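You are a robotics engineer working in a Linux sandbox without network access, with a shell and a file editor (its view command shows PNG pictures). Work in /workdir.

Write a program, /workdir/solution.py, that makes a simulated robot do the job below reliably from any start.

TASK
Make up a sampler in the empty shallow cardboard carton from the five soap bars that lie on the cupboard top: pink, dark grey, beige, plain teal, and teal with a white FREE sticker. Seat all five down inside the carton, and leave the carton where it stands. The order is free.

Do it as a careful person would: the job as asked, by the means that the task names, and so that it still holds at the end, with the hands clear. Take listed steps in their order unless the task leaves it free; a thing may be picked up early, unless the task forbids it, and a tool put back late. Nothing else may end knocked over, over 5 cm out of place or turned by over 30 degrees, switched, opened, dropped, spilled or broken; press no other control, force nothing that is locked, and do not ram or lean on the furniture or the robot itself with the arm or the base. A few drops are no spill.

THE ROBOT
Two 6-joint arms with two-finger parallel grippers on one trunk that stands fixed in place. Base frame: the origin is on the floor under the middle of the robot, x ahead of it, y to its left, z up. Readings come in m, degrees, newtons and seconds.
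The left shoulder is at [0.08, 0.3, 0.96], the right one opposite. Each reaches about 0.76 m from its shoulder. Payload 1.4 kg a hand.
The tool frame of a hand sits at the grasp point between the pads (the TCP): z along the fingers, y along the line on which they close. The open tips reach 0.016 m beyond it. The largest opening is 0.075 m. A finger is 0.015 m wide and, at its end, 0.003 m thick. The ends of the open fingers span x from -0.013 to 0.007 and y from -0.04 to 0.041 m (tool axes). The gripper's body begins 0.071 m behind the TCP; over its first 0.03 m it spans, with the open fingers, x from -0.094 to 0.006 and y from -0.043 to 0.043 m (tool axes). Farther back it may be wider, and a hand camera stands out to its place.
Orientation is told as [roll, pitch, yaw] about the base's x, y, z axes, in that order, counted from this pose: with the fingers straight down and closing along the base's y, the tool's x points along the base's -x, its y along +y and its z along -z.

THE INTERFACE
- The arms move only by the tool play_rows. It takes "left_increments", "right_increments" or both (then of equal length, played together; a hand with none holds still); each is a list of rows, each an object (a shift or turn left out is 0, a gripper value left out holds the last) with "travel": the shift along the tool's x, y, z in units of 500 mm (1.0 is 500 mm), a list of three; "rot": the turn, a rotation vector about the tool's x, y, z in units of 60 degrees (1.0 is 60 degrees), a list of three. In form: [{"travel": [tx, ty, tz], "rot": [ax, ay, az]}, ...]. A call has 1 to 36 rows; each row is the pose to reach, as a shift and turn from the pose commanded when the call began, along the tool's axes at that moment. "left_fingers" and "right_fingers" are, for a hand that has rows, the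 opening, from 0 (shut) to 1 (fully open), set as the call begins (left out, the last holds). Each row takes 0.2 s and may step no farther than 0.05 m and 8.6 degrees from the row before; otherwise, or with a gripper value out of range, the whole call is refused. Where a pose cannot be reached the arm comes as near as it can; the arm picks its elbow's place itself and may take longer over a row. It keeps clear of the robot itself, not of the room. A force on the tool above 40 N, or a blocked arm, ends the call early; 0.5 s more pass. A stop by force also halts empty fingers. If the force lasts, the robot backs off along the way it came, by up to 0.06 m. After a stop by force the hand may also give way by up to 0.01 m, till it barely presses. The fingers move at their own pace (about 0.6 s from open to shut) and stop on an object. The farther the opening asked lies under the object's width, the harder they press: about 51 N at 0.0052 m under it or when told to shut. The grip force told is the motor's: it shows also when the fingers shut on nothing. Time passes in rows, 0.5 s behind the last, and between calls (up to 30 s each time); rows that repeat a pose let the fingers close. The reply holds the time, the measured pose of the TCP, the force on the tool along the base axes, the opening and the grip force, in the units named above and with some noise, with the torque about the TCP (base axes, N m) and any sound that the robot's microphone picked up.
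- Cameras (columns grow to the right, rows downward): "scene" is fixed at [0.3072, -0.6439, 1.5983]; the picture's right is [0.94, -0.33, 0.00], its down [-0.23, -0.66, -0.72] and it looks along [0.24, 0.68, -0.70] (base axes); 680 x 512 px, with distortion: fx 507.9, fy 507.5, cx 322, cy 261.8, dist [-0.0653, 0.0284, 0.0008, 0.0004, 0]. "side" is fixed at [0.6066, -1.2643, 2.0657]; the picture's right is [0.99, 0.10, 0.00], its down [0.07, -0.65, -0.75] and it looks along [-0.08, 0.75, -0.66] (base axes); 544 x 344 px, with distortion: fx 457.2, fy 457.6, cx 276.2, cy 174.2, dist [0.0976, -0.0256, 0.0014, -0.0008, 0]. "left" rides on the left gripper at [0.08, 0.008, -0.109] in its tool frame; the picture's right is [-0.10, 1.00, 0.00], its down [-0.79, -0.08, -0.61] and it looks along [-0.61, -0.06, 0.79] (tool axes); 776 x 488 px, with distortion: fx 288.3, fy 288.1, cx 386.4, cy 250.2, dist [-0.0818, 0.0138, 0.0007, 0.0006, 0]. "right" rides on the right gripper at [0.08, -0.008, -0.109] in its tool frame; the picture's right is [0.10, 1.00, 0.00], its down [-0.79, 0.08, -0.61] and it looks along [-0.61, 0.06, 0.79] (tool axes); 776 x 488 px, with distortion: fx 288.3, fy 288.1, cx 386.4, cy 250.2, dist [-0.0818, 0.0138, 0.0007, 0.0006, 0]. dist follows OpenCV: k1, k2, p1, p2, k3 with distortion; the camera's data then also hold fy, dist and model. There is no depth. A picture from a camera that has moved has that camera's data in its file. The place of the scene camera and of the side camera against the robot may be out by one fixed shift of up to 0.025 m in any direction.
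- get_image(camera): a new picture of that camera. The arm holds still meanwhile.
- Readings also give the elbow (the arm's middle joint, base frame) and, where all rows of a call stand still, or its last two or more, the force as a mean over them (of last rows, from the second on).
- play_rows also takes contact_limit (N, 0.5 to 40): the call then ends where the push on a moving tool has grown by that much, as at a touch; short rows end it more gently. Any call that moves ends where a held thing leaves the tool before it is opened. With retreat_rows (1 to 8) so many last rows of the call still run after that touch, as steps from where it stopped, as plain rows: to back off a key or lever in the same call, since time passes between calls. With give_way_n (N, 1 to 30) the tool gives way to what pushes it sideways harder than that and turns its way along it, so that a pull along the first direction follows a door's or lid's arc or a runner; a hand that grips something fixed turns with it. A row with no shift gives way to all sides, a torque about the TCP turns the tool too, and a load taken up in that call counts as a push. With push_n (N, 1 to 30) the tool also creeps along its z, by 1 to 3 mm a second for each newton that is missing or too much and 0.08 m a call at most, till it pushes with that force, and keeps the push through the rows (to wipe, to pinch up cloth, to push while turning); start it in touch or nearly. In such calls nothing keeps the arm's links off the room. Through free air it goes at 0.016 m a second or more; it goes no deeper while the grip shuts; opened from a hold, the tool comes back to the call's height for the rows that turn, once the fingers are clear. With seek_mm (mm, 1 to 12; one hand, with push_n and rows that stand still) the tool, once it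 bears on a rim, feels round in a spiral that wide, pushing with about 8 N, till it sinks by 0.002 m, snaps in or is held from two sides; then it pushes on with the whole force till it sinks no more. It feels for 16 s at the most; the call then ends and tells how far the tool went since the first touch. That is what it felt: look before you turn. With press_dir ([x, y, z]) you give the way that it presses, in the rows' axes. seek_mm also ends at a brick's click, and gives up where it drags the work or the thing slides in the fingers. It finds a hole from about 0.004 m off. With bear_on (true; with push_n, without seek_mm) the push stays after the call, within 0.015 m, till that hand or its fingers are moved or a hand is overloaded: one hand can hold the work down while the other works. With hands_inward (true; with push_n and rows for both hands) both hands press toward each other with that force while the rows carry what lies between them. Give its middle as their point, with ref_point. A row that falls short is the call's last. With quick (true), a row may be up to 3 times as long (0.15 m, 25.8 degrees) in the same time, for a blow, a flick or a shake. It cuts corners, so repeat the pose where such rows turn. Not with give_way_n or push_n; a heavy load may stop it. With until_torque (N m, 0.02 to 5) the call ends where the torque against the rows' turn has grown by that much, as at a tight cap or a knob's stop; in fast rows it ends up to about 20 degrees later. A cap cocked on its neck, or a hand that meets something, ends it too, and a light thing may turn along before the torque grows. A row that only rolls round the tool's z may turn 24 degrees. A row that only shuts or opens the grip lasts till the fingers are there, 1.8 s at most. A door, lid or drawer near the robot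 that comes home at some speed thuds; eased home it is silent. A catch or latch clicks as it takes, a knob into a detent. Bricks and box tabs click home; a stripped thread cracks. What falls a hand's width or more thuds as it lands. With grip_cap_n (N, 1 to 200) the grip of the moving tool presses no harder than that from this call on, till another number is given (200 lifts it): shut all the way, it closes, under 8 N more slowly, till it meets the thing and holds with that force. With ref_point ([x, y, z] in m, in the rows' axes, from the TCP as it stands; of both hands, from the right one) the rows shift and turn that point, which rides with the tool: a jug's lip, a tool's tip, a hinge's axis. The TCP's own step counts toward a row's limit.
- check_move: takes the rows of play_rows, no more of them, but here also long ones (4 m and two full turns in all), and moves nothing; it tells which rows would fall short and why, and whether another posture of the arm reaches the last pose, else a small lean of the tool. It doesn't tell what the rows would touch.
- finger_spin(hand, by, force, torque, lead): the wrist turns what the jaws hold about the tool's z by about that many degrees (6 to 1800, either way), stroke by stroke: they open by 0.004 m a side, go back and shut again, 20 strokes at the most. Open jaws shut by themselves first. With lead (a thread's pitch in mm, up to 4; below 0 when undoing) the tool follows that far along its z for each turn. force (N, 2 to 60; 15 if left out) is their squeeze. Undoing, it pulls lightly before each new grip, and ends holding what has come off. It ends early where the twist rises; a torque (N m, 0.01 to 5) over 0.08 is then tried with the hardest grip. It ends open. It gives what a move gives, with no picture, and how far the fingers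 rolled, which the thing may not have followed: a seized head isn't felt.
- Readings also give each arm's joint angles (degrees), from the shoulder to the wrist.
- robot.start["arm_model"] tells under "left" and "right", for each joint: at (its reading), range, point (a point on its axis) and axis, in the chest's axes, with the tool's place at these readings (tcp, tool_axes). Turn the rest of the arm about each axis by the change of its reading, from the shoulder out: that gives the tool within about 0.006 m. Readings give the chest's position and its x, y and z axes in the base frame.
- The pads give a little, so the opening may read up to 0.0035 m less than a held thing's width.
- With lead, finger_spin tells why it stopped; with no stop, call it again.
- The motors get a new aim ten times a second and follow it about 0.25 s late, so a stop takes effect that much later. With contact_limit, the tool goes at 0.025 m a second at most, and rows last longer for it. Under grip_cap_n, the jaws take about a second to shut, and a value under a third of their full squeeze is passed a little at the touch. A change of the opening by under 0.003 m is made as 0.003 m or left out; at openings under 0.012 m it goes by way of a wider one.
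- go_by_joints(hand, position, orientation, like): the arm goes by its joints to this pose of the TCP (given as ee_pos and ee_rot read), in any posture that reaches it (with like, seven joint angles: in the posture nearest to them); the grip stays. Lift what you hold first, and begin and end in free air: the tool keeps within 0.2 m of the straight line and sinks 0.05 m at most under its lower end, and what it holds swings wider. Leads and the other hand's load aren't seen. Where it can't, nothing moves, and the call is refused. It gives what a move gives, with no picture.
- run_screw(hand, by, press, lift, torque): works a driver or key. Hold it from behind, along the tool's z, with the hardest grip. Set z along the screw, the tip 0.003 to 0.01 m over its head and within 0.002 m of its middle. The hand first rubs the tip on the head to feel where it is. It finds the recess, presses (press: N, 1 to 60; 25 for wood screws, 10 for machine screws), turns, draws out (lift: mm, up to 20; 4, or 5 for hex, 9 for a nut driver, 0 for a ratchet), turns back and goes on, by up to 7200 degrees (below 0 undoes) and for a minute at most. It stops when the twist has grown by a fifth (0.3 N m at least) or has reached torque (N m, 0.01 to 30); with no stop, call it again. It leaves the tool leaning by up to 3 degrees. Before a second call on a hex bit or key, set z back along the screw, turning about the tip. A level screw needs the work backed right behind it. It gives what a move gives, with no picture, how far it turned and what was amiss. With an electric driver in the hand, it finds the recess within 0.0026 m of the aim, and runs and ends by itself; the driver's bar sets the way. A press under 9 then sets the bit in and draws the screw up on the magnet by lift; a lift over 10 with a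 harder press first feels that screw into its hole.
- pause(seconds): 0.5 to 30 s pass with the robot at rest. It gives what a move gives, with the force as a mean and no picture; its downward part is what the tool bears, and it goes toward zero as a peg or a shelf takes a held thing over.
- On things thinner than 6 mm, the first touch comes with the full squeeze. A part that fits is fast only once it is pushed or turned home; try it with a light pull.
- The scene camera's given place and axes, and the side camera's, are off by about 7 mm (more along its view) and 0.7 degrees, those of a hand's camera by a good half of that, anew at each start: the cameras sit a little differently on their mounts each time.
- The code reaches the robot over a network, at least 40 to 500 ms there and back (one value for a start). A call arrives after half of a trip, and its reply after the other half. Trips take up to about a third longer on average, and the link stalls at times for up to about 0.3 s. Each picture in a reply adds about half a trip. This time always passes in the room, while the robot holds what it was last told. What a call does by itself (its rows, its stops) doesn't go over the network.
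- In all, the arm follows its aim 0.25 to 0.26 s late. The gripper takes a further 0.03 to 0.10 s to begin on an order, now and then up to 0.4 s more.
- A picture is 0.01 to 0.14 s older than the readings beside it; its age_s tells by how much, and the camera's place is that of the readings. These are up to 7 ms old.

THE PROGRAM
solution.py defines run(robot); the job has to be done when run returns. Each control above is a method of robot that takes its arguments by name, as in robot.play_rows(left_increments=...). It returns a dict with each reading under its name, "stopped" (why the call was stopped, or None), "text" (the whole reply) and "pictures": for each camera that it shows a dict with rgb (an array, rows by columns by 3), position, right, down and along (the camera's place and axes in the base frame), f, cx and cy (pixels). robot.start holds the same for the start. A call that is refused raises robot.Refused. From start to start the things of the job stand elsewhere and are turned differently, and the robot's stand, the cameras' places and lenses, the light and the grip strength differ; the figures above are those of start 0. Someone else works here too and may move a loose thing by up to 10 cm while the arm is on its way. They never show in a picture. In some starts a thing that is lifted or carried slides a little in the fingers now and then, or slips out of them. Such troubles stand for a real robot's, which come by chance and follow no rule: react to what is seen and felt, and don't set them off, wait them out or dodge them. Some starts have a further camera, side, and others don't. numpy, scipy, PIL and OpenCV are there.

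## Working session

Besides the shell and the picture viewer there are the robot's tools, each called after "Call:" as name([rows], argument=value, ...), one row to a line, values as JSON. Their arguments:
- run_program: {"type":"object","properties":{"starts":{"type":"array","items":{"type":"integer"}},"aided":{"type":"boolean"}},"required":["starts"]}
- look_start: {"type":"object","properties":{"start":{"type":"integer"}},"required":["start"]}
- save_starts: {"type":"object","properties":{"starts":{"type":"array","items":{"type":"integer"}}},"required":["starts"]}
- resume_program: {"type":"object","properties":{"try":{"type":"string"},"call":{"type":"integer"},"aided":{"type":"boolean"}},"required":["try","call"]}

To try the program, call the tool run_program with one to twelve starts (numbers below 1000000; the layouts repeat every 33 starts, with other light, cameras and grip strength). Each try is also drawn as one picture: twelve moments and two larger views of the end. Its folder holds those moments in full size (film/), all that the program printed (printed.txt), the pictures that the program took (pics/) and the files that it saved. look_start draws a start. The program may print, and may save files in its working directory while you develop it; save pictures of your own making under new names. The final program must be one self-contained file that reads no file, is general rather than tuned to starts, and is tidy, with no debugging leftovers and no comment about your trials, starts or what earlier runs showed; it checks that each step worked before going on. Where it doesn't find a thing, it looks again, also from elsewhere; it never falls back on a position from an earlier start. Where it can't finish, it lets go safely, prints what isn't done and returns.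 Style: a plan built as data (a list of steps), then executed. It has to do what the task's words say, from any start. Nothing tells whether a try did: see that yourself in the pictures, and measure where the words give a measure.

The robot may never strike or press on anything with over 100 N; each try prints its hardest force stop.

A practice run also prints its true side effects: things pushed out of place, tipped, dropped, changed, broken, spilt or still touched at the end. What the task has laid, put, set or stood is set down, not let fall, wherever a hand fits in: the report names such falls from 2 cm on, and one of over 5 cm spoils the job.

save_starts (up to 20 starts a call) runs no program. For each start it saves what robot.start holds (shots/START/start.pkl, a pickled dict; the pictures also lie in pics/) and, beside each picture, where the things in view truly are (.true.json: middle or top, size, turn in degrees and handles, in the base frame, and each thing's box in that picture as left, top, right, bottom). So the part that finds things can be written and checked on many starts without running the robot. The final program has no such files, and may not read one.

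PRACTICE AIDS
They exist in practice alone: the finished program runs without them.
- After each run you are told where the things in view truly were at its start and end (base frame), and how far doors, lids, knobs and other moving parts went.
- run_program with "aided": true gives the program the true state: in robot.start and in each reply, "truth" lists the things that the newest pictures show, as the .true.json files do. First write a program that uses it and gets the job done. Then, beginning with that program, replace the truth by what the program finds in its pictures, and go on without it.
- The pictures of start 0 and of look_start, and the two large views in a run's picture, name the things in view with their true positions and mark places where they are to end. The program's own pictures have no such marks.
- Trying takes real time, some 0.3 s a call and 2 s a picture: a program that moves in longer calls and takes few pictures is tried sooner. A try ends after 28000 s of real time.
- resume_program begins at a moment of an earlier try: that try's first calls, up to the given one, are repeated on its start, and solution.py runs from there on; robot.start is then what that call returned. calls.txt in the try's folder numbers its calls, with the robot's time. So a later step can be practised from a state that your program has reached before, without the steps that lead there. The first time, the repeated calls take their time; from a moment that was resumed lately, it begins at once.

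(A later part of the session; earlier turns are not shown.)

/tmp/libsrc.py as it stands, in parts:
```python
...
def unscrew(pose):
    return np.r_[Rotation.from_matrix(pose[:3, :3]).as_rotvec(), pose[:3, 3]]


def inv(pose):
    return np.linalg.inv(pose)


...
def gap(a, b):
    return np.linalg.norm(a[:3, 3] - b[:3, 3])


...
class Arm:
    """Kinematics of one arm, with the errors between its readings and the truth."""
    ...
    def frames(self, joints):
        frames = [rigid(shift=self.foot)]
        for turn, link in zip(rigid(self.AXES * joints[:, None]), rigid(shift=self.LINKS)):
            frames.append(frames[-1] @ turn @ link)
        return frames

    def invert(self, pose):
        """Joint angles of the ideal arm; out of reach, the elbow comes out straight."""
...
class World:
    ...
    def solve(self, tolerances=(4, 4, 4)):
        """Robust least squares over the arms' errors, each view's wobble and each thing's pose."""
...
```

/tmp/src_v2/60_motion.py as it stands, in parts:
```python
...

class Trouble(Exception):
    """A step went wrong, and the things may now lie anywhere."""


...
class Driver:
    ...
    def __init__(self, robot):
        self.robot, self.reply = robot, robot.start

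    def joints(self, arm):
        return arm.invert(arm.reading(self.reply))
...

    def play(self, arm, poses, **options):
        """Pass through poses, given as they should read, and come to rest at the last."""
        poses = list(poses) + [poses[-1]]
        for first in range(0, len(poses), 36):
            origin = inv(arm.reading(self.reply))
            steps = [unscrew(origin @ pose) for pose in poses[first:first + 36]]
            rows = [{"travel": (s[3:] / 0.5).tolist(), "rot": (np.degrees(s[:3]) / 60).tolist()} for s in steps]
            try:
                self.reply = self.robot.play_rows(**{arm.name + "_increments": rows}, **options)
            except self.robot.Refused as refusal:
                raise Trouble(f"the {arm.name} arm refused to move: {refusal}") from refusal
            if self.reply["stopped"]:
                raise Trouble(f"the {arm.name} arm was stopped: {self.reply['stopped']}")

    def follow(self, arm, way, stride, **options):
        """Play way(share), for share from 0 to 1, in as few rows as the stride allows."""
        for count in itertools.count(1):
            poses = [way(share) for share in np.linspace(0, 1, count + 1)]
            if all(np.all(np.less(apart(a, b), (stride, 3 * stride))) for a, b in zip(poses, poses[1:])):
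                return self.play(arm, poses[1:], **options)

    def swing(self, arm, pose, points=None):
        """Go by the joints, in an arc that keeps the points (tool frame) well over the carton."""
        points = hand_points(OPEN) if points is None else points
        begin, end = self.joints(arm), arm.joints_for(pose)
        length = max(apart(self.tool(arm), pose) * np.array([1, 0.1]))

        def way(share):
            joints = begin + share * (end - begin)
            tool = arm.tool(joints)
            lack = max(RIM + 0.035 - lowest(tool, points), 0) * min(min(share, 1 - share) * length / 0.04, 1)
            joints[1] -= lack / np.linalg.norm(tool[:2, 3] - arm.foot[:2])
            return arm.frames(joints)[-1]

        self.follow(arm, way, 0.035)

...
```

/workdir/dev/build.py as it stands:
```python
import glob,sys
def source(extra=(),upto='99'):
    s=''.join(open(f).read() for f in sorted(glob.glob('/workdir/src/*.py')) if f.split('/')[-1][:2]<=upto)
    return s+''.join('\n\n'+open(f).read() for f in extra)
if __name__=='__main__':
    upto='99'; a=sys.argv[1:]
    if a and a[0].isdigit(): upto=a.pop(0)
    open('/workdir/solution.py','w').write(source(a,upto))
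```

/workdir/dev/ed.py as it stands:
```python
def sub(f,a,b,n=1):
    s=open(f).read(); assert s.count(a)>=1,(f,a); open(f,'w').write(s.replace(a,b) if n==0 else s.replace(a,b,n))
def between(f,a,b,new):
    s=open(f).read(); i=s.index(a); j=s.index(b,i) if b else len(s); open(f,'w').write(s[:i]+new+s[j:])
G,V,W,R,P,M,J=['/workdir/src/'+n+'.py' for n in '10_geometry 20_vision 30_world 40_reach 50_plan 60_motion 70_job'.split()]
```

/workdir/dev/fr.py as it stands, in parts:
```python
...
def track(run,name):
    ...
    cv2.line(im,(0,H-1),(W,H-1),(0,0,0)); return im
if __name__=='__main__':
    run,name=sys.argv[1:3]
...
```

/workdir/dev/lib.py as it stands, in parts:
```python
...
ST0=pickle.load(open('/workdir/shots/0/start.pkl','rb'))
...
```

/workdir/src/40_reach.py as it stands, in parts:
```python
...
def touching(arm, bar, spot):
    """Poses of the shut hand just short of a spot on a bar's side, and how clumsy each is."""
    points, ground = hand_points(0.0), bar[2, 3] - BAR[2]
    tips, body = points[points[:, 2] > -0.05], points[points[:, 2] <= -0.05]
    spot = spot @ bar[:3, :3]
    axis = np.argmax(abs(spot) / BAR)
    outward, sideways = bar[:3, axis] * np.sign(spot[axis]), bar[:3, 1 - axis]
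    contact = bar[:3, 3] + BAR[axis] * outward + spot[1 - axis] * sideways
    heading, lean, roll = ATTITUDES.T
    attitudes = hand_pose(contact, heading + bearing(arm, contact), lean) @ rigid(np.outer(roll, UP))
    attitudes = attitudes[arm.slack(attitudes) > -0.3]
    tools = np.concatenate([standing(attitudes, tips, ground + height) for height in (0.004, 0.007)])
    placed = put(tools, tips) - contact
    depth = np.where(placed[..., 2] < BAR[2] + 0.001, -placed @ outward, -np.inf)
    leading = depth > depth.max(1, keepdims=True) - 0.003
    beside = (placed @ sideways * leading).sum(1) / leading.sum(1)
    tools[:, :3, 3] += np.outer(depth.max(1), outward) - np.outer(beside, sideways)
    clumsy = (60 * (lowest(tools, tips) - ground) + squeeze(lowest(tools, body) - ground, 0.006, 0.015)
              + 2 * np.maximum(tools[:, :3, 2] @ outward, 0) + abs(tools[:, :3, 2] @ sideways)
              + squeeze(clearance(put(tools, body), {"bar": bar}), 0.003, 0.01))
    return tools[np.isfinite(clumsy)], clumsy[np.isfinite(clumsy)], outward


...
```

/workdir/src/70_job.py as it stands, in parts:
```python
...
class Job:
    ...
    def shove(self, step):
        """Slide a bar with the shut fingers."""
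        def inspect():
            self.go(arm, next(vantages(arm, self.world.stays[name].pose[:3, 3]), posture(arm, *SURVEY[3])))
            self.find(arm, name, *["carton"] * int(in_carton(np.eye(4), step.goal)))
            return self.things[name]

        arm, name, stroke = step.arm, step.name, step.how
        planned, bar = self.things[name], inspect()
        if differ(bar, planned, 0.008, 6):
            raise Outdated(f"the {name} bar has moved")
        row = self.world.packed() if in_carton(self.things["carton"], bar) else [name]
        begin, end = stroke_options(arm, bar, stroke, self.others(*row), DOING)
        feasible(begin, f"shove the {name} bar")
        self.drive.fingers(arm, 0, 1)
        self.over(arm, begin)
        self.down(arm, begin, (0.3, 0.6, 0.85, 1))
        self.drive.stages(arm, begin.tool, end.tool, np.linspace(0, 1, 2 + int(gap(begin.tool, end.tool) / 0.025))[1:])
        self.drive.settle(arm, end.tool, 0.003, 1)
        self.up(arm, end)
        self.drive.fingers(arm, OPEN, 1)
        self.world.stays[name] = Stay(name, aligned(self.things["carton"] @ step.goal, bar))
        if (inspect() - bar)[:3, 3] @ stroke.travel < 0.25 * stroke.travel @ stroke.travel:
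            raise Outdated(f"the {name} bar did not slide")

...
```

```bash
cd /workdir/dev; cat > fr3.py <<'E'
from fr import *
run,name,a,b=sys.argv[1],sys.argv[2],int(sys.argv[3]),int(sys.argv[4])
T=track(run,name)
for p,t in zip(T,T[1:]):
    if a<=t['call']<=b:
        f=lambda v:' '.join('%6.2f'%x for x in np.degrees(v[1:4]))
        print(t['call'],'%2d'%(len(t['path'])-1),'q',f(t['qm']),'| dc',f(t['qc']-p['qc']),'| dm',f(t['qm']-p['qm']),'| e',f(t['qm']-t['qc']),'| xyz',((t['m']-t['cmd'])[:3,3]*1000).round(1),'w %.3f'%t['w'], (t['ja'][[1,3,4]]-np.degrees(t['qm'][1:4])).round(1))
E
python3 fr3.py 018_start16 left 32 130
```

```text
32 12 q  19.09  96.34  24.56 | dc  38.81   0.60 -44.53 | dm  37.67   0.83 -44.42 | e  -0.91   0.31   0.12 | xyz [-1.6 -1.8  4.3] w 0.075 [ 0. -0.  0.]
33  2 q  20.43  96.20  24.50 | dc   1.12  -0.49   0.18 | dm   1.34  -0.15  -0.06 | e  -0.69   0.66  -0.11 | xyz [-2.2 -1.7  0.9] w 0.075 [-0.  0.  0.]
35  2 q  20.60  95.04  25.11 | dc   0.10  -0.88   0.52 | dm   0.17  -1.16   0.62 | e  -0.61   0.38  -0.01 | xyz [-1.3 -1.5  1.9] w 0.075 [ 0.   0.1 -0. ]
36  3 q  21.62  98.02  21.11 | dc   1.07   3.74  -4.72 | dm   1.02   2.98  -4.00 | e  -0.66  -0.38   0.70 | xyz [-0.2 -2.4  5.7] w 0.075 [-0. -0. -0.]
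37  3 q  22.47 100.87  17.43 | dc   1.06   2.77  -3.74 | dm   0.85   2.85  -3.68 | e  -0.87  -0.30   0.76 | xyz [-0.3 -2.4  6.9] w 0.075 [-0.1  0.  -0. ]
39  4 q  21.88  96.49  23.65 | dc  -2.09  -5.30   7.41 | dm  -0.60  -4.38   6.22 | e   0.62   0.62  -0.43 | xyz [-1.4 -1.6 -8.4] w 0.075 [ 0.  -0.1  0. ]
40  3 q  21.05  93.70  27.32 | dc  -0.72  -2.70   3.43 | dm  -0.83  -2.79   3.67 | e   0.51   0.53  -0.18 | xyz [-1.5 -1.5 -7.4] w 0.075 [-0.   0.  -0.1]
42  2 q  20.41  94.47  25.75 | dc  -0.62   1.77  -2.43 | dm  -0.64   0.77  -1.57 | e   0.49  -0.47   0.68 | xyz [-0.2 -2.5 -2.7] w 0.075 [-0.  0.  0.]
43  3 q  20.46  98.72  20.27 | dc   1.21   4.39  -5.45 | dm   0.04   4.25  -5.48 | e  -0.67  -0.61   0.64 | xyz [ 1.1 -3.4  7.6] w 0.075 [ 0.  -0.  -0.1]
44  3 q  22.63 101.05  17.60 | dc   2.10   2.24  -2.99 | dm   2.17   2.33  -2.67 | e  -0.60  -0.52   0.97 | xyz [-0.  -2.9  5.7] w 0.075 [-0.   0.1 -0. ]
46  2 q  22.67 101.80  16.22 | dc   0.01   0.83  -1.45 | dm   0.04   0.75  -1.39 | e  -0.58  -0.60   1.02 | xyz [ 0.1 -3.3  5.8] w 0.075 [-0.1 -0.  -0. ]
47  3 q  24.40 104.30  11.88 | dc   1.80   2.72  -4.55 | dm   1.73   2.50  -4.34 | e  -0.65  -0.82   1.24 | xyz [ 1.1 -3.   7.2] w 0.075 [0. 0. 0.]
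48  2 q  25.54 105.91   9.21 | dc   1.08   1.44  -2.43 | dm   1.14   1.61  -2.67 | e  -0.58  -0.65   1.00 | xyz [ 1.2 -3.1  6. ] w 0.075 [-0.   0.1 -0. ]
49  5 q  25.57 105.91   9.20 | dc   0.00   0.00   0.00 | dm   0.03  -0.00  -0.02 | e  -0.55  -0.65   0.98 | xyz [ 1.2 -3.4  5.8] w 0.060 [ 0. -0.  0.]
50  3 q  24.54 103.67  15.80 | dc  -2.74  -3.48   6.24 | dm  -1.03  -2.24   6.60 | e   1.16   0.60   1.34 | xyz [ -9.1  -1.3 -15.6] w 0.060 [-0.  0.  0.]
51  6 q  19.89  96.56  23.89 | dc  -4.53  -7.41   8.63 | dm  -4.65  -7.11   8.10 | e   1.03   0.89   0.81 | xyz [ -6.4  -1.  -16.3] w 0.060 [ 0.  -0.1  0. ]
52  9 q  55.75  31.44  63.35 | dc  36.49 -62.93  38.47 | dm  35.86 -65.12  39.46 | e   0.40  -1.30   1.80 | xyz [-4.  -1.8 -1.1] w 0.060 [ 0.1 -0.   0.1]
53  3 q  55.59  36.62  60.74 | dc  -0.12   3.42  -1.50 | dm  -0.16   5.18  -2.61 | e   0.35   0.47   0.70 | xyz [-4.4 -1.3 -8.8] w 0.060 [ 0.1 -0.2  0.1]
55  2 q  56.39  32.62  63.46 | dc   0.08  -2.03   1.19 | dm   0.81  -4.00   2.72 | e   1.08  -1.50   2.23 | xyz [-4.2 -0.3 -6.5] w 0.060 [ 0.  -0.1  0. ]
56  2 q  55.86  36.99  59.37 | dc  -0.35   3.62  -3.59 | dm  -0.54   4.37  -4.09 | e   0.89  -0.75   1.73 | xyz [-4.3 -1.1 -8.5] w 0.060 [-0.2  0.2 -0.2]
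57  2 q  55.74  39.66  56.53 | dc   0.41   2.01  -2.51 | dm  -0.11   2.67  -2.84 | e   0.36  -0.08   1.40 | xyz [-5.2 -1.7 -7. ] w 0.060 [-0.1  0.3 -0.2]
59  2 q  55.50  40.70  55.03 | dc   0.90   0.32  -1.04 | dm  -0.24   1.04  -1.50 | e  -0.78   0.63   0.94 | xyz [-5.4 -1.8  0.5] w 0.060 [ 0.1 -0.2  0.2]
60  3 q  58.49  40.87  53.10 | dc   2.32   0.96  -2.43 | dm   2.99   0.17  -1.93 | e  -0.11  -0.16   1.44 | xyz [-5.  -1.8 -2.1] w 0.060 [-0.1  0.2 -0.1]
61  2 q  59.04  42.14  51.09 | dc   0.30   2.09  -2.81 | dm   0.55   1.27  -2.01 | e   0.14  -0.98   2.24 | xyz [-5.3 -2.3 -0.8] w 0.060 [ 0.1 -0.   0. ]
62  2 q  59.47  42.81  49.89 | dc   0.37   1.20  -1.80 | dm   0.43   0.67  -1.20 | e   0.20  -1.51   2.84 | xyz [-5.6 -2.7  0.8] w 0.060 [ 0. -0.  0.]
63  2 q  58.97  44.91  47.39 | dc  -0.13   0.66  -0.64 | dm  -0.50   2.10  -2.49 | e  -0.18  -0.07   0.99 | xyz [-3.9 -2.9 -0.9] w 0.060 [ 0. -0.  0.]
64  2 q  59.43  43.65  49.53 | dc   0.33  -1.35   1.84 | dm   0.46  -1.27   2.14 | e  -0.04   0.01   1.29 | xyz [-5.4 -1.9 -3.1] w 0.060 [ 0.1 -0.1  0.1]
65  5 q  59.38  43.80  48.70 | dc   0.00   0.00  -0.00 | dm  -0.06   0.16  -0.84 | e  -0.10   0.17   0.45 | xyz [-3.2 -3.  -2.1] w 0.067 [ 0.  -0.1  0.1]
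66  3 q  58.14  41.56  52.97 | dc  -2.35  -2.15   4.80 | dm  -1.24  -2.24   4.27 | e   1.01   0.08  -0.07 | xyz [ -1.5  -2.7 -11.5] w 0.067 [-0.   0.  -0.1]
67  5 q  55.93  33.02  63.01 | dc  -2.15  -7.46   9.21 | dm  -2.20  -8.55  10.04 | e   0.96  -1.01   0.75 | xyz [-0.1 -1.4 -5.6] w 0.067 [-0.   0.2 -0.1]
68  2 q  55.99  32.32  63.62 | dc   0.00  -0.00   0.00 | dm   0.06  -0.70   0.61 | e   1.02  -1.71   1.37 | xyz [-0.8 -1.8 -3.1] w 0.074 [-0.1  0.1 -0. ]
70 13 q  32.89  64.72  46.99 | dc -22.73  31.24 -15.71 | dm -23.10  32.40 -16.63 | e   0.65  -0.55   0.44 | xyz [-0.6 -2.8 -3. ] w 0.074 [ 0.   0.1 -0.1]
72  2 q  32.87  64.76  46.95 | dc   0.00   0.00  -0.00 | dm  -0.01   0.05  -0.03 | e   0.63  -0.51   0.41 | xyz [-0.6 -2.7 -3.1] w 0.000 [0. 0. 0.]
73  7 q  47.39  43.16  64.62 | dc  15.78 -21.82  18.00 | dm  14.52 -21.60  17.67 | e  -0.63  -0.29   0.08 | xyz [-0.6 -3.2  6.9] w 0.000 [-0.1  0.1 -0.1]
74  2 q  48.28  43.39  64.49 | dc   1.35  -0.37   0.40 | dm   0.88   0.23  -0.13 | e  -1.10   0.31  -0.46 | xyz [-0.2 -3.3  8.4] w 0.000 [ 0.  -0.1  0.1]
75  3 q  51.25  42.87  63.14 | dc   2.46   0.23  -2.29 | dm   2.97  -0.51  -1.35 | e  -0.58  -0.44   0.48 | xyz [-1.2 -2.6  7. ] w 0.000 [-0.1  0.  -0. ]
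76  3 q  53.06  43.64  60.10 | dc   2.00   0.53  -3.24 | dm   1.81   0.76  -3.04 | e  -0.77  -0.21   0.68 | xyz [-2.1 -1.6  7.3] w 0.000 [ 0.  -0.2  0.2]
77  3 q  55.91  41.92  59.05 | dc   2.52  -0.92  -1.85 | dm   2.85  -1.71  -1.05 | e  -0.45  -1.00   1.48 | xyz [-2.4 -1.5  7.8] w 0.000 [ 0.1 -0.1  0. ]
78  2 q  56.62  42.87  56.33 | dc   1.20   0.13  -1.65 | dm   0.71   0.95  -2.72 | e  -0.93  -0.18   0.41 | xyz [-0.6 -2.3  9. ] w 0.000 [-0.   0.   0.1]
79  2 q  57.29  42.23  56.99 | dc   0.40  -0.65   0.98 | dm   0.66  -0.64   0.66 | e  -0.67  -0.17   0.09 | xyz [ 0.2 -2.9  6.8] w 0.000 [ 0.  -0.1  0.1]
80  2 q  57.38  41.67  57.46 | dc  -0.27  -0.01   0.32 | dm   0.09  -0.56   0.47 | e  -0.31  -0.73   0.23 | xyz [ 1.1 -3.1  6.4] w 0.000 [-0.1  0.2 -0.2]
81  4 q  57.04  44.30  51.53 | dc  -0.84   3.03  -6.87 | dm  -0.34   2.63  -5.93 | e   0.20  -1.13   1.18 | xyz [0.4 2.8 3.1] w 0.000 [ 0.2 -0.3  0.2]
82  4 q  56.38  47.88  43.10 | dc  -0.78   2.96  -8.18 | dm  -0.66   3.58  -8.44 | e   0.32  -0.51   0.92 | xyz [-1.2  2.6 -1.6] w 0.000 [-0.1  0.1 -0.1]
83  2 q  56.20  48.16  42.86 | dc  -0.21  -0.44   0.18 | dm  -0.18   0.29  -0.24 | e   0.35   0.21   0.51 | xyz [-2.8  2.2 -5.7] w 0.000 [ 0.1 -0.2  0.1]
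84  4 q  54.62  45.23  46.82 | dc  -2.27  -2.64   4.57 | dm  -1.59  -2.93   3.96 | e   1.03  -0.08  -0.10 | xyz [-0.6 -0.5 -9.7] w 0.000 [-0.1  0.2 -0.1]
85  5 q  51.64  40.47  54.43 | dc  -2.14  -6.26   8.62 | dm  -2.97  -4.76   7.62 | e   0.20   1.42  -1.11 | xyz [-0.6 -1.6 -8.8] w 0.000 [ 0.1 -0.1  0.1]
86  2 q  52.21  36.02  57.55 | dc   0.75  -2.73   1.98 | dm   0.56  -4.45   3.12 | e   0.02  -0.31   0.03 | xyz [-0.1 -1.9  1.4] w 0.000 [-0.1  0.2 -0.1]
87  2 q  51.92  36.50  57.27 | dc  -0.00   0.00   0.00 | dm  -0.29   0.48  -0.28 | e  -0.27   0.17  -0.25 | xyz [-0.1 -1.2  1.8] w 0.074 [ 0.1 -0.2  0.1]
88  6 q  44.38  46.61  54.25 | dc  -8.40  10.76  -3.56 | dm  -7.54  10.11  -3.02 | e   0.59  -0.47   0.29 | xyz [ 0.2 -0.7 -3.3] w 0.074 [ 0.  -0.   0.1]
90  2 q  42.66  48.73  53.39 | dc  -2.04   2.47  -1.22 | dm  -1.72   2.12  -0.86 | e   0.92  -0.83   0.65 | xyz [ 0.2 -0.4 -4.6] w 0.074 [-0.1  0.1 -0.1]
92  2 q  42.42  49.14  53.03 | dc  -0.00   0.00  -0.00 | dm  -0.24   0.41  -0.37 | e   0.68  -0.42   0.29 | xyz [ 0.3 -0.4 -4.2] w 0.000 [-0.   0.1 -0. ]
93 13 q  55.24  30.15  67.81 | dc  13.43 -17.66  13.99 | dm  12.83 -18.99  14.78 | e   0.07  -1.75   1.08 | xyz [-1.3 -3.3  7.5] w 0.000 [-0.1  0.4 -0.2]
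94  2 q  54.68  33.95  65.53 | dc   0.87   0.81  -0.53 | dm  -0.56   3.81  -2.28 | e  -1.36   1.25  -0.67 | xyz [-2.4 -4.2  6.7] w 0.000 [ 0.1 -0.2  0.1]
95  3 q  56.44  34.67  63.47 | dc   1.09   2.35  -3.27 | dm   1.76   0.71  -2.06 | e  -0.68  -0.39   0.54 | xyz [-2.  -3.9  8.1] w 0.000 [-0.   0.1 -0.1]
96  3 q  56.73  38.56  58.86 | dc   0.19   4.63  -5.05 | dm   0.28   3.89  -4.61 | e  -0.59  -1.13   0.98 | xyz [-0.6 -3.5 10.9] w 0.000 [-0.   0.  -0.1]
97  3 q  56.92  42.89  54.34 | dc   0.94   2.59  -3.32 | dm   0.19   4.33  -4.52 | e  -1.34   0.61  -0.22 | xyz [-0.6 -2.8  9.9] w 0.000 [ 0.1 -0.2  0.1]
98  2 q  59.06  41.10  54.96 | dc   1.44  -0.76  -0.47 | dm   2.14  -1.79   0.62 | e  -0.63  -0.42   0.87 | xyz [-1.6 -1.6  7.5] w 0.000 [-0.1  0.2 -0.2]
99  2 q  58.94  41.34  54.13 | dc  -0.71   1.05  -1.10 | dm  -0.12   0.24  -0.83 | e  -0.04  -1.23   1.13 | xyz [-0.5 -1.9  6. ] w 0.000 [-0.   0.1 -0. ]
100  2 q  58.55  42.98  52.94 | dc  -0.58   0.79  -0.25 | dm  -0.39   1.65  -1.19 | e   0.15  -0.38   0.19 | xyz [-0.7 -3.1  0.5] w 0.000 [ 0.  0. -0.]
101  4 q  58.36  44.62  47.90 | dc  -0.27   1.40  -5.70 | dm  -0.19   1.64  -5.03 | e   0.23  -0.14   0.86 | xyz [-2.7  1.6 -3.1] w 0.000 [-0.1  0.1 -0.1]
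102  4 q  58.35  45.57  41.00 | dc   0.41   1.30  -7.19 | dm  -0.01   0.96  -6.90 | e  -0.19  -0.49   1.15 | xyz [-1.7  1.4  2.6] w 0.000 [-0.1  0.1 -0.1]
103  2 q  58.27  46.03  40.56 | dc   0.38   0.40  -0.30 | dm  -0.09   0.46  -0.45 | e  -0.65  -0.43   1.00 | xyz [-0.7  1.2  7.6] w 0.000 [ 0. -0.  0.]
104  3 q  58.41  43.57  44.08 | dc  -0.78  -3.75   5.09 | dm   0.15  -2.46   3.52 | e   0.27   0.86  -0.56 | xyz [-0.9  0.6 -7.2] w 0.000 [-0.1  0.2 -0.2]
105  5 q  59.16  29.57  56.80 | dc   0.69 -13.62  12.27 | dm   0.75 -14.00  12.72 | e   0.33   0.47  -0.11 | xyz [-0.5  0.4 -6.2] w 0.000 [-0.1  0.  -0. ]
106  3 q  52.31  38.37  54.76 | dc  -7.14   9.38  -2.24 | dm  -6.85   8.80  -2.04 | e   0.61  -0.11   0.09 | xyz [ 0.1 -0.3 -5.6] w 0.000 [ 0.1 -0.2  0.1]
107  2 q  52.67  37.44  55.44 | dc   0.00   0.00   0.00 | dm   0.36  -0.93   0.68 | e   0.98  -1.04   0.77 | xyz [ 0.  -0.7 -4.7] w 0.075 [-0.3  0.6 -0.3]
108 14 q  38.73  62.04  35.91 | dc -13.75  24.25 -19.55 | dm -13.94  24.60 -19.53 | e   0.78  -0.69   0.79 | xyz [ 0.5  1.6 -4.7] w 0.075 [-0.  -0.   0.1]
110  2 q  38.35  62.67  35.25 | dc  -0.17   0.34  -0.47 | dm  -0.38   0.63  -0.67 | e   0.57  -0.39   0.59 | xyz [ 0.2  1.7 -4.3] w 0.075 [ 0.1 -0.1  0.1]
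112  2 q  38.38  62.62  35.26 | dc  -0.00   0.00  -0.00 | dm   0.03  -0.06   0.02 | e   0.61  -0.45   0.61 | xyz [-0.3  0.4 -4.3] w 0.000 [ 0. -0.  0.]
113 12 q  48.07  51.97  36.43 | dc  11.24 -11.27   1.49 | dm   9.69 -10.65   1.17 | e  -0.94   0.17   0.29 | xyz [-3.2 -3.6  8.1] w 0.000 [0.  0.  0.1]
114  2 q  49.62  51.32  36.61 | dc   1.49  -0.44   0.31 | dm   1.55  -0.65   0.17 | e  -0.89  -0.04   0.15 | xyz [-2.  -3.9  9.3] w 0.000 [ 0.1 -0.1 -0. ]
115  3 q  49.69  55.54  32.73 | dc  -0.08   4.81  -4.44 | dm   0.07   4.22  -3.87 | e  -0.73  -0.63   0.71 | xyz [-1.4 -3.6 10.3] w 0.000 [ 0. -0. -0.]
116  3 q  49.79  59.86  28.02 | dc   0.36   4.23  -4.71 | dm   0.10   4.32  -4.71 | e  -1.00  -0.55   0.72 | xyz [-0.9 -3.3 12.5] w 0.000 [ 0.1 -0.2  0.2]
117  3 q  50.73  62.42  24.71 | dc   0.92   2.55  -3.30 | dm   0.94   2.56  -3.31 | e  -0.97  -0.53   0.70 | xyz [-0.6 -3.6 12.1] w 0.000 [ 0.1 -0.1  0.1]
118  2 q  51.19  63.79  22.85 | dc   0.46   1.41  -1.89 | dm   0.46   1.37  -1.86 | e  -0.98  -0.57   0.74 | xyz [-0.4 -3.8 12.4] w 0.000 [0. 0. 0.]
119  3 q  57.45  53.00  27.97 | dc   6.46 -12.03   5.67 | dm   6.26 -10.79   5.11 | e  -1.18   0.67   0.18 | xyz [-1.3  0.9  7.8] w 0.000 [ 0.   0.  -0.1]
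120  3 q  69.25  28.76  40.07 | dc  10.27 -20.76  10.09 | dm  11.80 -24.23  12.10 | e   0.34  -2.81   2.20 | xyz [ 0.7  0.2 10. ] w 0.000 [-0.2  0.2 -0.1]
121  2 q  67.59  33.65  36.60 | dc  -1.63   3.73  -2.17 | dm  -1.66   4.89  -3.47 | e   0.32  -1.65   0.89 | xyz [ 2.  -0.3  5.7] w 0.000 [ 0.1 -0.1  0.1]
122  4 q  62.71  37.60  38.09 | dc  -5.68   3.86   1.99 | dm  -4.89   3.95   1.49 | e   1.12  -1.56   0.40 | xyz [ 2.2 -1.5 -2.3] w 0.000 [-0.2  0.4 -0.3]
123  5 q  55.51  41.64  41.49 | dc  -7.02   2.55   4.08 | dm  -7.20   4.04   3.40 | e   0.94  -0.07  -0.28 | xyz [ 0.5 -1.4 -8.7] w 0.000 [-0.1  0.2 -0.1]
124  3 q  53.50  39.09  46.11 | dc  -1.72  -3.09   4.80 | dm  -2.01  -2.54   4.61 | e   0.65   0.47  -0.46 | xyz [ 0.3 -0.9 -8.8] w 0.000 [-0.  -0.1  0.1]
125  2 q  53.28  38.68  46.65 | dc  -0.00   0.00  -0.00 | dm  -0.23  -0.41   0.55 | e   0.43   0.06   0.08 | xyz [-0.8 -1.4 -4.9] w 0.075 [ 0.  -0.2  0. ]
126 12 q  52.56  36.18  46.83 | dc   0.14  -2.45   0.08 | dm  -0.72  -2.50   0.17 | e  -0.43   0.01   0.18 | xyz [-0.6  0.5  3.9] w 0.075 [-0.1  0.2 -0.1]
128  2 q  53.78  34.81  47.37 | dc   1.37  -0.99   0.34 | dm   1.22  -1.38   0.54 | e  -0.58  -0.37   0.38 | xyz [-0.3  0.7  7.5] w 0.075 [ 0.  -0.1  0. ]
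130  2 q  53.88  35.13  47.05 | dc  -0.00   0.00  -0.00 | dm   0.10   0.32  -0.32 | e  -0.48  -0.05   0.06 | xyz [0.1 0.6 5.1] w 0.000 [-0.2  0.3 -0.1]
```

```bash
cd /workdir/dev; cat > fr4.py <<'E'
from fr import *
out=[]
for run in ('018_start16','018_start8','018_start9'):
  for name in('left','right'):
    T=track(run,name)
    for p,t in zip(T,T[1:]):
        if gap(p['cmd'],t['cmd'])<1e-5 and not (abs(p['w']-.0605)<.002):
            d=t['m']@inv(p['m'])
            out.append(np.r_[np.degrees(t['qm'][2]),len(t['path'])-1,(t['m']-p['m'])[:3,3]*1000,np.degrees(unscrew(d)[:3]),(t['ja']-p['ja'])[[0,1,3,4,5,6]]])
out=np.array(sorted(out,key=lambda r:r[0])); np.set_printoptions(precision=1,threshold=100000); print(out)
E
python3 fr4.py
```

```text
[[ 30.4   2.    0.    0.    0.2   0.1  -0.1   0.    0.    0.    0.1  -0.1   0.    0. ]
 [ 32.3   2.   -0.7  -0.4   2.5  -0.    0.   -0.1   0.1   0.   -0.8   0.7   0.    0. ]
 [ 32.4   2.   -0.9  -0.1   8.   -0.3  -0.3   0.    0.   -0.5  -0.6   0.7   0.    0.1]
 [ 33.1   2.    0.1   0.2  -0.5   0.1   0.1   0.   -0.1   0.2  -0.3   0.2   0.    0. ]
 [ 33.5   2.    0.5   0.    1.3   0.2  -0.1   0.1   0.    0.   -0.2   0.    0.    0. ]
 [ 33.6   2.    0.1   1.1   2.6   0.2  -0.3   0.1   0.1  -0.1  -0.4   0.1   0.    0. ]
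 [ 33.6   2.   -0.1   0.2  -1.3   0.1   0.1  -0.1  -0.1  -0.1   0.6  -0.3  -0.1   0. ]
 [ 34.3   5.    1.9   0.1   0.2   0.1  -0.4   0.4   0.1  -0.3   0.7  -1.    0.4   0.5]
 [ 35.    2.   -0.5   0.2   1.2   0.1   0.1   0.    0.   -0.1   0.1   0.1   0.1   0. ]
 [ 35.1   2.    0.4  -0.1  -2.4   0.    0.1  -0.    0.   -0.1   0.7  -0.5   0.    0. ]
 [ 35.3   2.   -0.6   0.5   5.9  -0.   -0.1  -0.1   0.    0.1  -1.7   1.5   0.    0. ]
 [ 36.5   2.    0.    0.7   0.4  -0.1  -0.1   0.1  -0.1  -0.1   0.1   0.   -0.1   0. ]
 [ 36.9   2.   -0.2   1.2   1.6   0.1  -0.2   0.1   0.1   0.   -0.1   0.    0.    0. ]
 [ 36.9   5.   -0.8  -0.3  -0.2   0.   -0.2  -0.3  -0.1  -0.8   1.7  -1.   -0.1   0.2]
 [ 37.4   2.   -0.1  -0.4   0.9   0.    0.1   0.    0.    0.   -0.2   0.2   0.    0. ]
 [ 37.6   2.    0.2   0.3  -0.5   0.1   0.1  -0.   -0.1   0.1  -0.1   0.    0.    0. ]
 [ 38.3   2.    0.2   0.    0.3   0.   -0.1   0.1   0.    0.   -0.2   0.    0.    0. ]
 [ 38.7   2.   -1.1  -0.5   3.9  -0.3  -0.    0.    0.   -0.2  -0.5   0.5  -0.2   0.1]
 [ 38.7   2.   -0.3   0.    7.8  -0.3  -0.7   0.1   0.   -1.    0.5  -0.4   0.1   0. ]
 [ 39.2   2.   -0.4   0.6   3.3  -0.   -0.1   0.1   0.1   0.1  -1.    0.8   0.    0. ]
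 [ 39.5   2.   -0.7  -0.1  -4.5   0.    0.5  -0.1   0.    0.2   0.4  -0.1   0.   -0.1]
 [ 40.6   5.    0.1   0.    0.   -0.1  -0.1  -0.    0.    0.    0.    0.    0.    0.1]
 [ 41.6   5.    0.7  -2.    0.   -0.6  -0.2  -0.1   0.   -0.1   0.5  -1.   -0.5   0.3]
 [ 41.8   2.    0.1   0.1   0.   -0.    0.    0.   -0.1   0.    0.    0.1   0.    0. ]
 [ 42.9   2.   -0.2   0.    0.2  -0.1   0.1  -0.   -0.1   0.    0.    0.   -0.2   0. ]
 [ 48.2   2.   -0.7   0.4  -2.1   0.2   0.6  -0.3  -0.1   0.2  -0.3   0.6  -0.3  -0.2]
 [ 49.1   2.    0.1   0.    0.4   0.1  -0.2   0.    0.1  -0.2   0.4  -0.3   0.1   0. ]
 [ 52.4   2.    0.1  -0.2   0.1   0.   -0.1  -0.    0.    0.    0.    0.1   0.   -0.1]
 [ 52.6   2.    0.1   0.7   1.9  -0.    0.1  -0.   -0.1   0.   -0.5   0.5   0.    0. ]
 [ 56.1   2.   -0.6  -0.1   1.4  -0.1  -0.   -0.    0.    0.   -0.3   0.3   0.    0. ]
 [ 58.2   2.    1.    0.1  -0.2  -0.   -0.1  -0.    0.    0.1   0.   -0.3   0.    0. ]
 [ 62.6   2.   -0.5  -1.3   0.    0.1  -0.   -0.2   0.2   0.    0.    0.    0.   -0.1]
 [ 63.2   2.    0.3   0.    0.1  -0.2  -0.1   0.1  -0.1  -0.2   0.3  -0.3  -0.2   0.1]
 [ 64.8   2.    0.    0.1  -0.1  -0.   -0.   -0.    0.    0.    0.    0.1   0.    0. ]
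 [ 67.2   2.   -1.5  -0.7  -0.5  -0.3   0.5  -0.2   0.1   0.   -0.1   0.6   0.4  -0.1]
 [ 73.    5.    0.3  -0.4   0.1   0.1  -0.1  -0.   -0.1   0.1   0.   -0.1  -0.1   0.1]
 [ 73.9   2.    0.1   0.    0.2   0.    0.    0.    0.   -0.1   0.    0.    0.    0. ]
 [ 82.6   5.    0.    0.7  -0.2   0.1   0.    0.1   0.    0.    0.    0.   -0.1   0. ]
 [ 84.2   2.    0.    0.4   0.4  -0.    0.2  -0.1   0.    0.   -0.1   0.3  -0.1   0. ]
 [ 93.9   2.    0.    0.    0.   -0.    0.   -0.    0.    0.    0.    0.    0.    0. ]
 [ 94.3   2.   -0.2   0.1  -0.1   0.    0.   -0.    0.    0.    0.1   0.    0.    0. ]
 [ 94.4   2.    0.    0.    0.    0.    0.1   0.    0.    0.    0.    0.    0.    0. ]
 [ 94.4   2.    0.    0.   -0.1  -0.    0.    0.    0.1   0.    0.    0.1   0.    0. ]
 [ 98.    5.   -0.2  -0.4  -0.5   0.1   0.1  -0.1   0.    0.1   0.    0.   -0.1   0. ]
 [ 99.2   5.    0.8  -1.3  -0.2   0.   -0.1  -0.1   0.1   0.    0.   -0.2   0.    0.2]
 [102.8   5.   -0.3  -0.3  -0.5  -0.   -0.   -0.2   0.    0.1   0.    0.    0.1   0.1]
 [105.9   5.    0.   -0.3  -0.2   0.   -0.    0.    0.    0.1  -0.1   0.    0.    0.1]
 [112.    5.    0.    0.3   0.1  -0.   -0.    0.    0.    0.    0.    0.    0.1   0. ]
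 [121.8   5.   -0.1   0.   -0.1   0.    0.1  -0.    0.    0.    0.    0.    0.    0. ]
 [124.8   5.    0.1  -0.2  -0.3  -0.    0.   -0.1   0.1   0.1  -0.1   0.    0.1   0. ]
 [125.7   5.    0.2   0.   -0.5   0.    0.1   0.2  -0.1   0.1  -0.1   0.1   0.    0. ]
 [126.2   5.   -0.3  -0.3   0.   -0.    0.2  -0.    0.    0.   -0.2   0.3   0.    0.1]]
```

```bash
cd /workdir/dev; cat > fr5.py <<'E'
from fr import *
from scipy.optimize import least_squares
SEQ=[]
for run in sys.argv[1:] or ('018_start16','018_start8','018_start9'):
  for name in('left','right'):
    T=track(run,name); arm=Arm(name,ST0)
    Js=[];
    for t in T:
        F=arm.frames(t['qm']); Js.append(np.array([np.r_[np.cross(F[j][:3,:3]@Arm.AXES[j],F[6][:3,3]-F[j][:3,3]),.15*F[j][:3,:3]@Arm.AXES[j]] for j in range(6)]).T*1000*np.pi/180)
    off=np.array([np.r_[(t['m']-t['cmd'])[:3,3],.15*unscrew(t['m']@inv(t['cmd']))[:3]]*1000 for t in T])
    held=np.array([abs(t['w']-.0605)<.002 for t in T]); held=held&np.roll(held,1)
    size=np.array([gap(a['cmd'],b['cmd']) for a,b in zip(T[:1]+T,T)])
    SEQ.append(dict(dq=[np.degrees(np.diff(t['path'],axis=0)) for t in T],J=np.array(Js),off=off,held=held,small=size<.06,elbow=np.degrees([t['qm'][2] for t in T]),shut=np.array([t['w']<.01 for t in T])))
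def sim(S,p,kind):
    b,w,c,leak=p[:6],abs(p[6:12]),p[12:15],p[15]
    s=np.zeros(6); out=[]
    for k,dqs in enumerate(S['dq']):
        s=s*np.exp(-abs(leak)*(40/S['elbow'][k])**4)
        for dq in dqs:
            if kind=='play': s=np.clip(s-dq/w,-1,1)
            else: inf=-np.sign(dq); s=inf+(s-inf)*np.exp(-abs(dq)/w)
        J=S['J'][k]; e=b*s; e[1:4]+=c*S['held'][k]*-J[2,1:4]/10
        out.append(J@e)
    return np.array(out)
def res(p,kind): return np.vstack([np.diff(S['off']-sim(S,p,kind),axis=0) for S in SEQ])
cat=lambda k:np.concatenate([S[k][1:] for S in SEQ]); small=cat('small'); el=cat('elbow'); shut=cat('shut')
def rep(n,r): print(n,'all',r[small].std(0),'far',r[small&(el<55)].std(0),'near',r[small&(el>=55)].std(0),'shut z',r[small&shut,2].std())
if __name__=='__main__':
  rep('none',res(np.r_[np.zeros(6),np.ones(6),0,0,0,0],'play'))
  for kind in('play','dahl'):
    r=least_squares(lambda p:res(p,kind)[small].ravel(),np.r_[[.25,.7,.5,.4,.4,.4]*2,.3,.3,1,.1],loss='soft_l1',f_scale=2,diff_step=1e-3,max_nfev=25); print(kind,r.x); rep(kind,res(r.x,kind))
E
time python3 fr5.py
```

```text
none all [1.84 1.22 5.8  0.73 1.8  0.49] far [1.44 1.34 5.88 0.78 1.64 0.54] near [2.26 1.02 5.66 0.66 1.99 0.41] shut z 5.418555297917769
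play [ 0.2   0.7   0.32  0.27  0.3   0.24  0.65  0.9   0.84  2.74  0.47  0.44 -0.46  2.62 -4.63  0.18]
play all [1.27 1.   3.45 0.6  1.23 0.4 ] far [1.36 1.04 4.09 0.66 1.34 0.44] near [1.12 0.94 2.24 0.49 1.05 0.33] shut z 3.256655843746227
dahl [ 0.21  0.78  0.38  0.33  0.39  0.33  0.69  1.13  1.01  2.61  0.71  0.79 -0.44  2.54 -4.47  0.09]
dahl all [1.26 1.02 3.45 0.6  1.23 0.39] far [1.36 1.07 4.09 0.66 1.35 0.43] near [1.1  0.92 2.22 0.49 1.02 0.32] shut z 3.4499173830190477
real	0m5.334s
user	0m7.655s
sys	0m0.036s
```

```bash
cd /workdir/dev; cat > fr6.py <<'E'
from fr5 import *
def pred(S,p,mode):
    b,w=p[:6],abs(p[6:12]); c,k,leak,g=p[12:16]
    s=np.zeros(6); out=[]; bias=S['off'][0]*1
    for i,dqs in enumerate(S['dq']):
        s=s*np.exp(-abs(leak)*(40/S['elbow'][i])**4)
        for dq in dqs: s=np.clip(s-dq/w,-1,1)
        J=S['J'][i]; load=np.array([0,0,-c*S['held'][i],0,0,0])
        r=S['off'][i]-bias-J@(b*s)-load; out.append(r)
        if mode=='z': s[1]=np.clip(s[1]+k*r[2]/(J[2,1]*b[1]),-1,1)
        if mode=='q': s=np.clip(s+k*np.linalg.solve(J,r)/b,-1,1)
        r=S['off'][i]-bias-J@(b*s)-load
        bias=bias+(g if S['small'][i] else 1)*r
    return np.array(out)[1:]
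p0=np.r_[[.2,.7,.32,.27,.3,.24],[.65,.9,.84,1,.47,.44],5,.5,.1,1]
for mode in('n','z','q'):
  for free in ([12,13],[12,13,14],[12,13,14,15]):
    idx=list(range(12))+free; base=p0.copy(); base[14]=0.1*(14 in free)
    def full(x): p=base.copy(); p[idx]=x; return p
    f=lambda x:np.vstack([pred(S,full(x),mode) for S in SEQ])
    r=least_squares(lambda x:f(x)[small].ravel(),base[idx],loss='soft_l1',f_scale=2,diff_step=1e-3,max_nfev=20); print(mode,full(r.x)); rep('    ',f(r.x))
E
time python3 fr6.py; for r in 018_start16 018_start8 018_start9; do python3 fr5.py $r | grep '^play'; done
```

```text
n [0.2  0.73 0.28 0.14 0.29 0.19 0.51 1.   0.82 1.06 0.41 0.33 4.34 0.5  0.   1.  ]
     all [1.52 1.01 3.51 0.63 1.32 0.4 ] far [1.49 1.07 4.14 0.71 1.44 0.44] near [1.53 0.91 2.29 0.51 1.12 0.34] shut z 3.2636863995129266
n [0.2  0.72 0.32 0.17 0.31 0.22 0.64 0.97 0.8  0.87 0.48 0.43 4.13 0.5  0.17 1.  ]
     all [1.52 1.01 3.45 0.63 1.32 0.4 ] far [1.5  1.07 4.08 0.7  1.44 0.44] near [1.5  0.91 2.24 0.51 1.11 0.34] shut z 3.2621078449612817
n [0.21 0.73 0.32 0.19 0.31 0.22 0.62 0.96 0.72 0.91 0.45 0.42 4.38 6.12 0.18 0.86]
     all [1.51 0.99 3.39 0.63 1.32 0.39] far [1.48 1.06 4.01 0.71 1.44 0.44] near [1.52 0.86 2.22 0.51 1.13 0.32] shut z 3.2080424366406164
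z [0.2  0.76 0.25 0.16 0.29 0.19 0.51 0.9  0.7  0.79 0.42 0.33 7.47 0.8  0.   1.  ]
     all [1.5  0.99 3.28 0.6  1.25 0.4 ] far [1.41 1.04 3.84 0.66 1.32 0.44] near [1.59 0.91 2.24 0.51 1.13 0.34] shut z 2.9505369191729636
z [0.21 0.76 0.26 0.16 0.31 0.21 0.59 0.91 0.67 0.76 0.46 0.4  7.44 0.78 0.09 1.  ]
     all [1.5  0.98 3.25 0.6  1.25 0.4 ] far [1.41 1.03 3.81 0.66 1.32 0.44] near [1.59 0.91 2.23 0.5  1.13 0.34] shut z 2.9422961487855877
z [0.2  0.76 0.27 0.2  0.31 0.22 0.54 0.91 0.7  0.87 0.43 0.38 7.68 0.76 0.09 0.83]
     all [1.51 0.96 3.22 0.61 1.27 0.39] far [1.4  1.03 3.74 0.67 1.32 0.43] near [1.61 0.86 2.25 0.51 1.16 0.32] shut z 2.8956919219581225
q [0.21 0.72 0.3  0.08 0.3  0.21 0.58 0.89 1.18 0.51 0.41 0.4  4.94 0.29 0.   1.  ]
     all [1.49 0.99 3.42 0.64 1.29 0.39] far [1.49 1.05 4.06 0.71 1.42 0.43] near [1.47 0.89 2.2  0.51 1.07 0.33] shut z 2.9489614974234044
q [ 0.22  0.74  0.3   0.1   0.32  0.23  0.66  0.97  1.08 -0.26  0.49  0.55  4.78  0.27  0.12  1.  ]
     all [1.49 0.99 3.37 0.63 1.29 0.39] far [1.49 1.04 3.98 0.71 1.41 0.43] near [1.47 0.9  2.21 0.51 1.07 0.33] shut z 2.9200432173838626
q [0.22 0.74 0.3  0.11 0.32 0.22 0.63 0.96 1.05 0.26 0.49 0.44 4.97 0.25 0.12 0.93]
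     all [1.49 0.98 3.35 0.64 1.29 0.39] far [1.48 1.04 3.96 0.71 1.41 0.43] near [1.48 0.88 2.21 0.52 1.08 0.33] shut z 2.9249871219358483
play [ 0.19  0.73  0.32  0.19  0.32  0.25  0.49  0.96  0.85  0.78  0.45  0.38 -0.66  3.25 -5.33  0.13]
play all [1.17 0.72 3.09 0.55 1.13 0.37] far [1.28 0.77 3.44 0.61 1.17 0.39] near [0.8  0.53 1.89 0.33 0.98 0.29] shut z 3.0134164682360165
play [ 0.1   0.77  0.37  0.26  0.18  0.1   0.3   1.02  0.    0.83  0.4  -0.25  0.18  0.92 -0.17  0.59]
play all [1.34 0.99 3.91 0.74 1.29 0.4 ] far [1.6  1.18 5.35 0.91 1.72 0.49] near [1.09 0.8  2.24 0.56 0.8  0.3 ] shut z 2.139730030255666
play [ 0.72  0.64  0.14  0.16  0.3   0.24  1.52  0.82  0.69  3.24  0.35  0.41 -0.74  3.31 -6.38  0.05]
play all [1.4  1.   3.29 0.57 1.26 0.38] far [1.45 0.72 3.86 0.61 1.29 0.38] near [1.33 1.2  2.51 0.53 1.19 0.39] shut z 4.122194154329459
real	0m30.627s
user	0m41.867s
sys	0m0.056s
```

```bash
cd /workdir/dev; cp -r ../src /tmp/src_v3; python3 - <<'E'
from ed import *
sub(M,'''class Trouble(Exception):''','''FRICTION = np.radians([0.2, 0.72, 0.3, 0.15, 0.3, 0.22])    # by how much each joint trails its aim


class Trouble(Exception):''')
sub(M,'''        self.robot, self.reply = robot, robot.start
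''','''        self.robot, self.reply = robot, robot.start
        self.leads = {"left": np.zeros(6), "right": np.zeros(6)}
''')
between(M,'''    def play(self''','''            rows = [''','''    def led(self, arm, poses):
        """Steps to the poses, with each joint aimed ahead of its way by what friction holds it back."""
        joints, lead, steps = self.joints(arm), self.leads[arm.name], []
        origin = inv(arm.frames(joints + lead)[-1])
        for goal in arm.invert(np.array(poses)):
            joints, lead = goal, np.clip(lead + 2 * (goal - joints), -FRICTION, FRICTION)
            steps.append(unscrew(origin @ arm.frames(joints + lead)[-1]))
        self.leads[arm.name] = lead
        return steps

    def play(self, arm, poses, **options):
        """Pass through poses, given as they should read, and come to rest at the last."""
        poses = list(poses) + [poses[-1]]
        for first in range(0, len(poses), 36):
            steps = self.led(arm, poses[first:first + 36])
''')
sub(M,"self.follow(arm, way, 0.035)","self.follow(arm, way, 0.025)")
sub(M,"(stride, 3 * stride)","(stride, 4 * stride)")
sub(R,"for height in (0.004, 0.007)","for height in (0.0065, 0.009)")
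sub(J,"2 + int(gap(begin.tool, end.tool) / 0.025)","2 + int(gap(begin.tool, end.tool) / 0.016)")
E
python3 build.py logx.py; grep -n "def follow" -A8 ../src/60_motion.py
```

```text
58:    def follow(self, arm, way, stride, **options):
59-        """Play way(share), for share from 0 to 1, in as few rows as the stride allows."""
60-        for count in itertools.count(1):
61-            poses = [way(share) for share in np.linspace(0, 1, count + 1)]
62-            if all(np.all(np.less(apart(a, b), (stride, 4 * stride))) for a, b in zip(poses, poses[1:])):
63-                return self.play(arm, poses[1:], **options)
64-
65-    def swing(self, arm, pose, points=None):
66-        """Go by the joints, in an arc that keeps the points (tool frame) well over the carton."""
```

```bash
cd /workdir/dev; python3 - <<'E'
from ed import *
sub(M,"self.follow(arm, way, 0.025)","self.follow(arm, way, 0.023)")
E
python3 build.py logx.py
```

```text
(no output)
```

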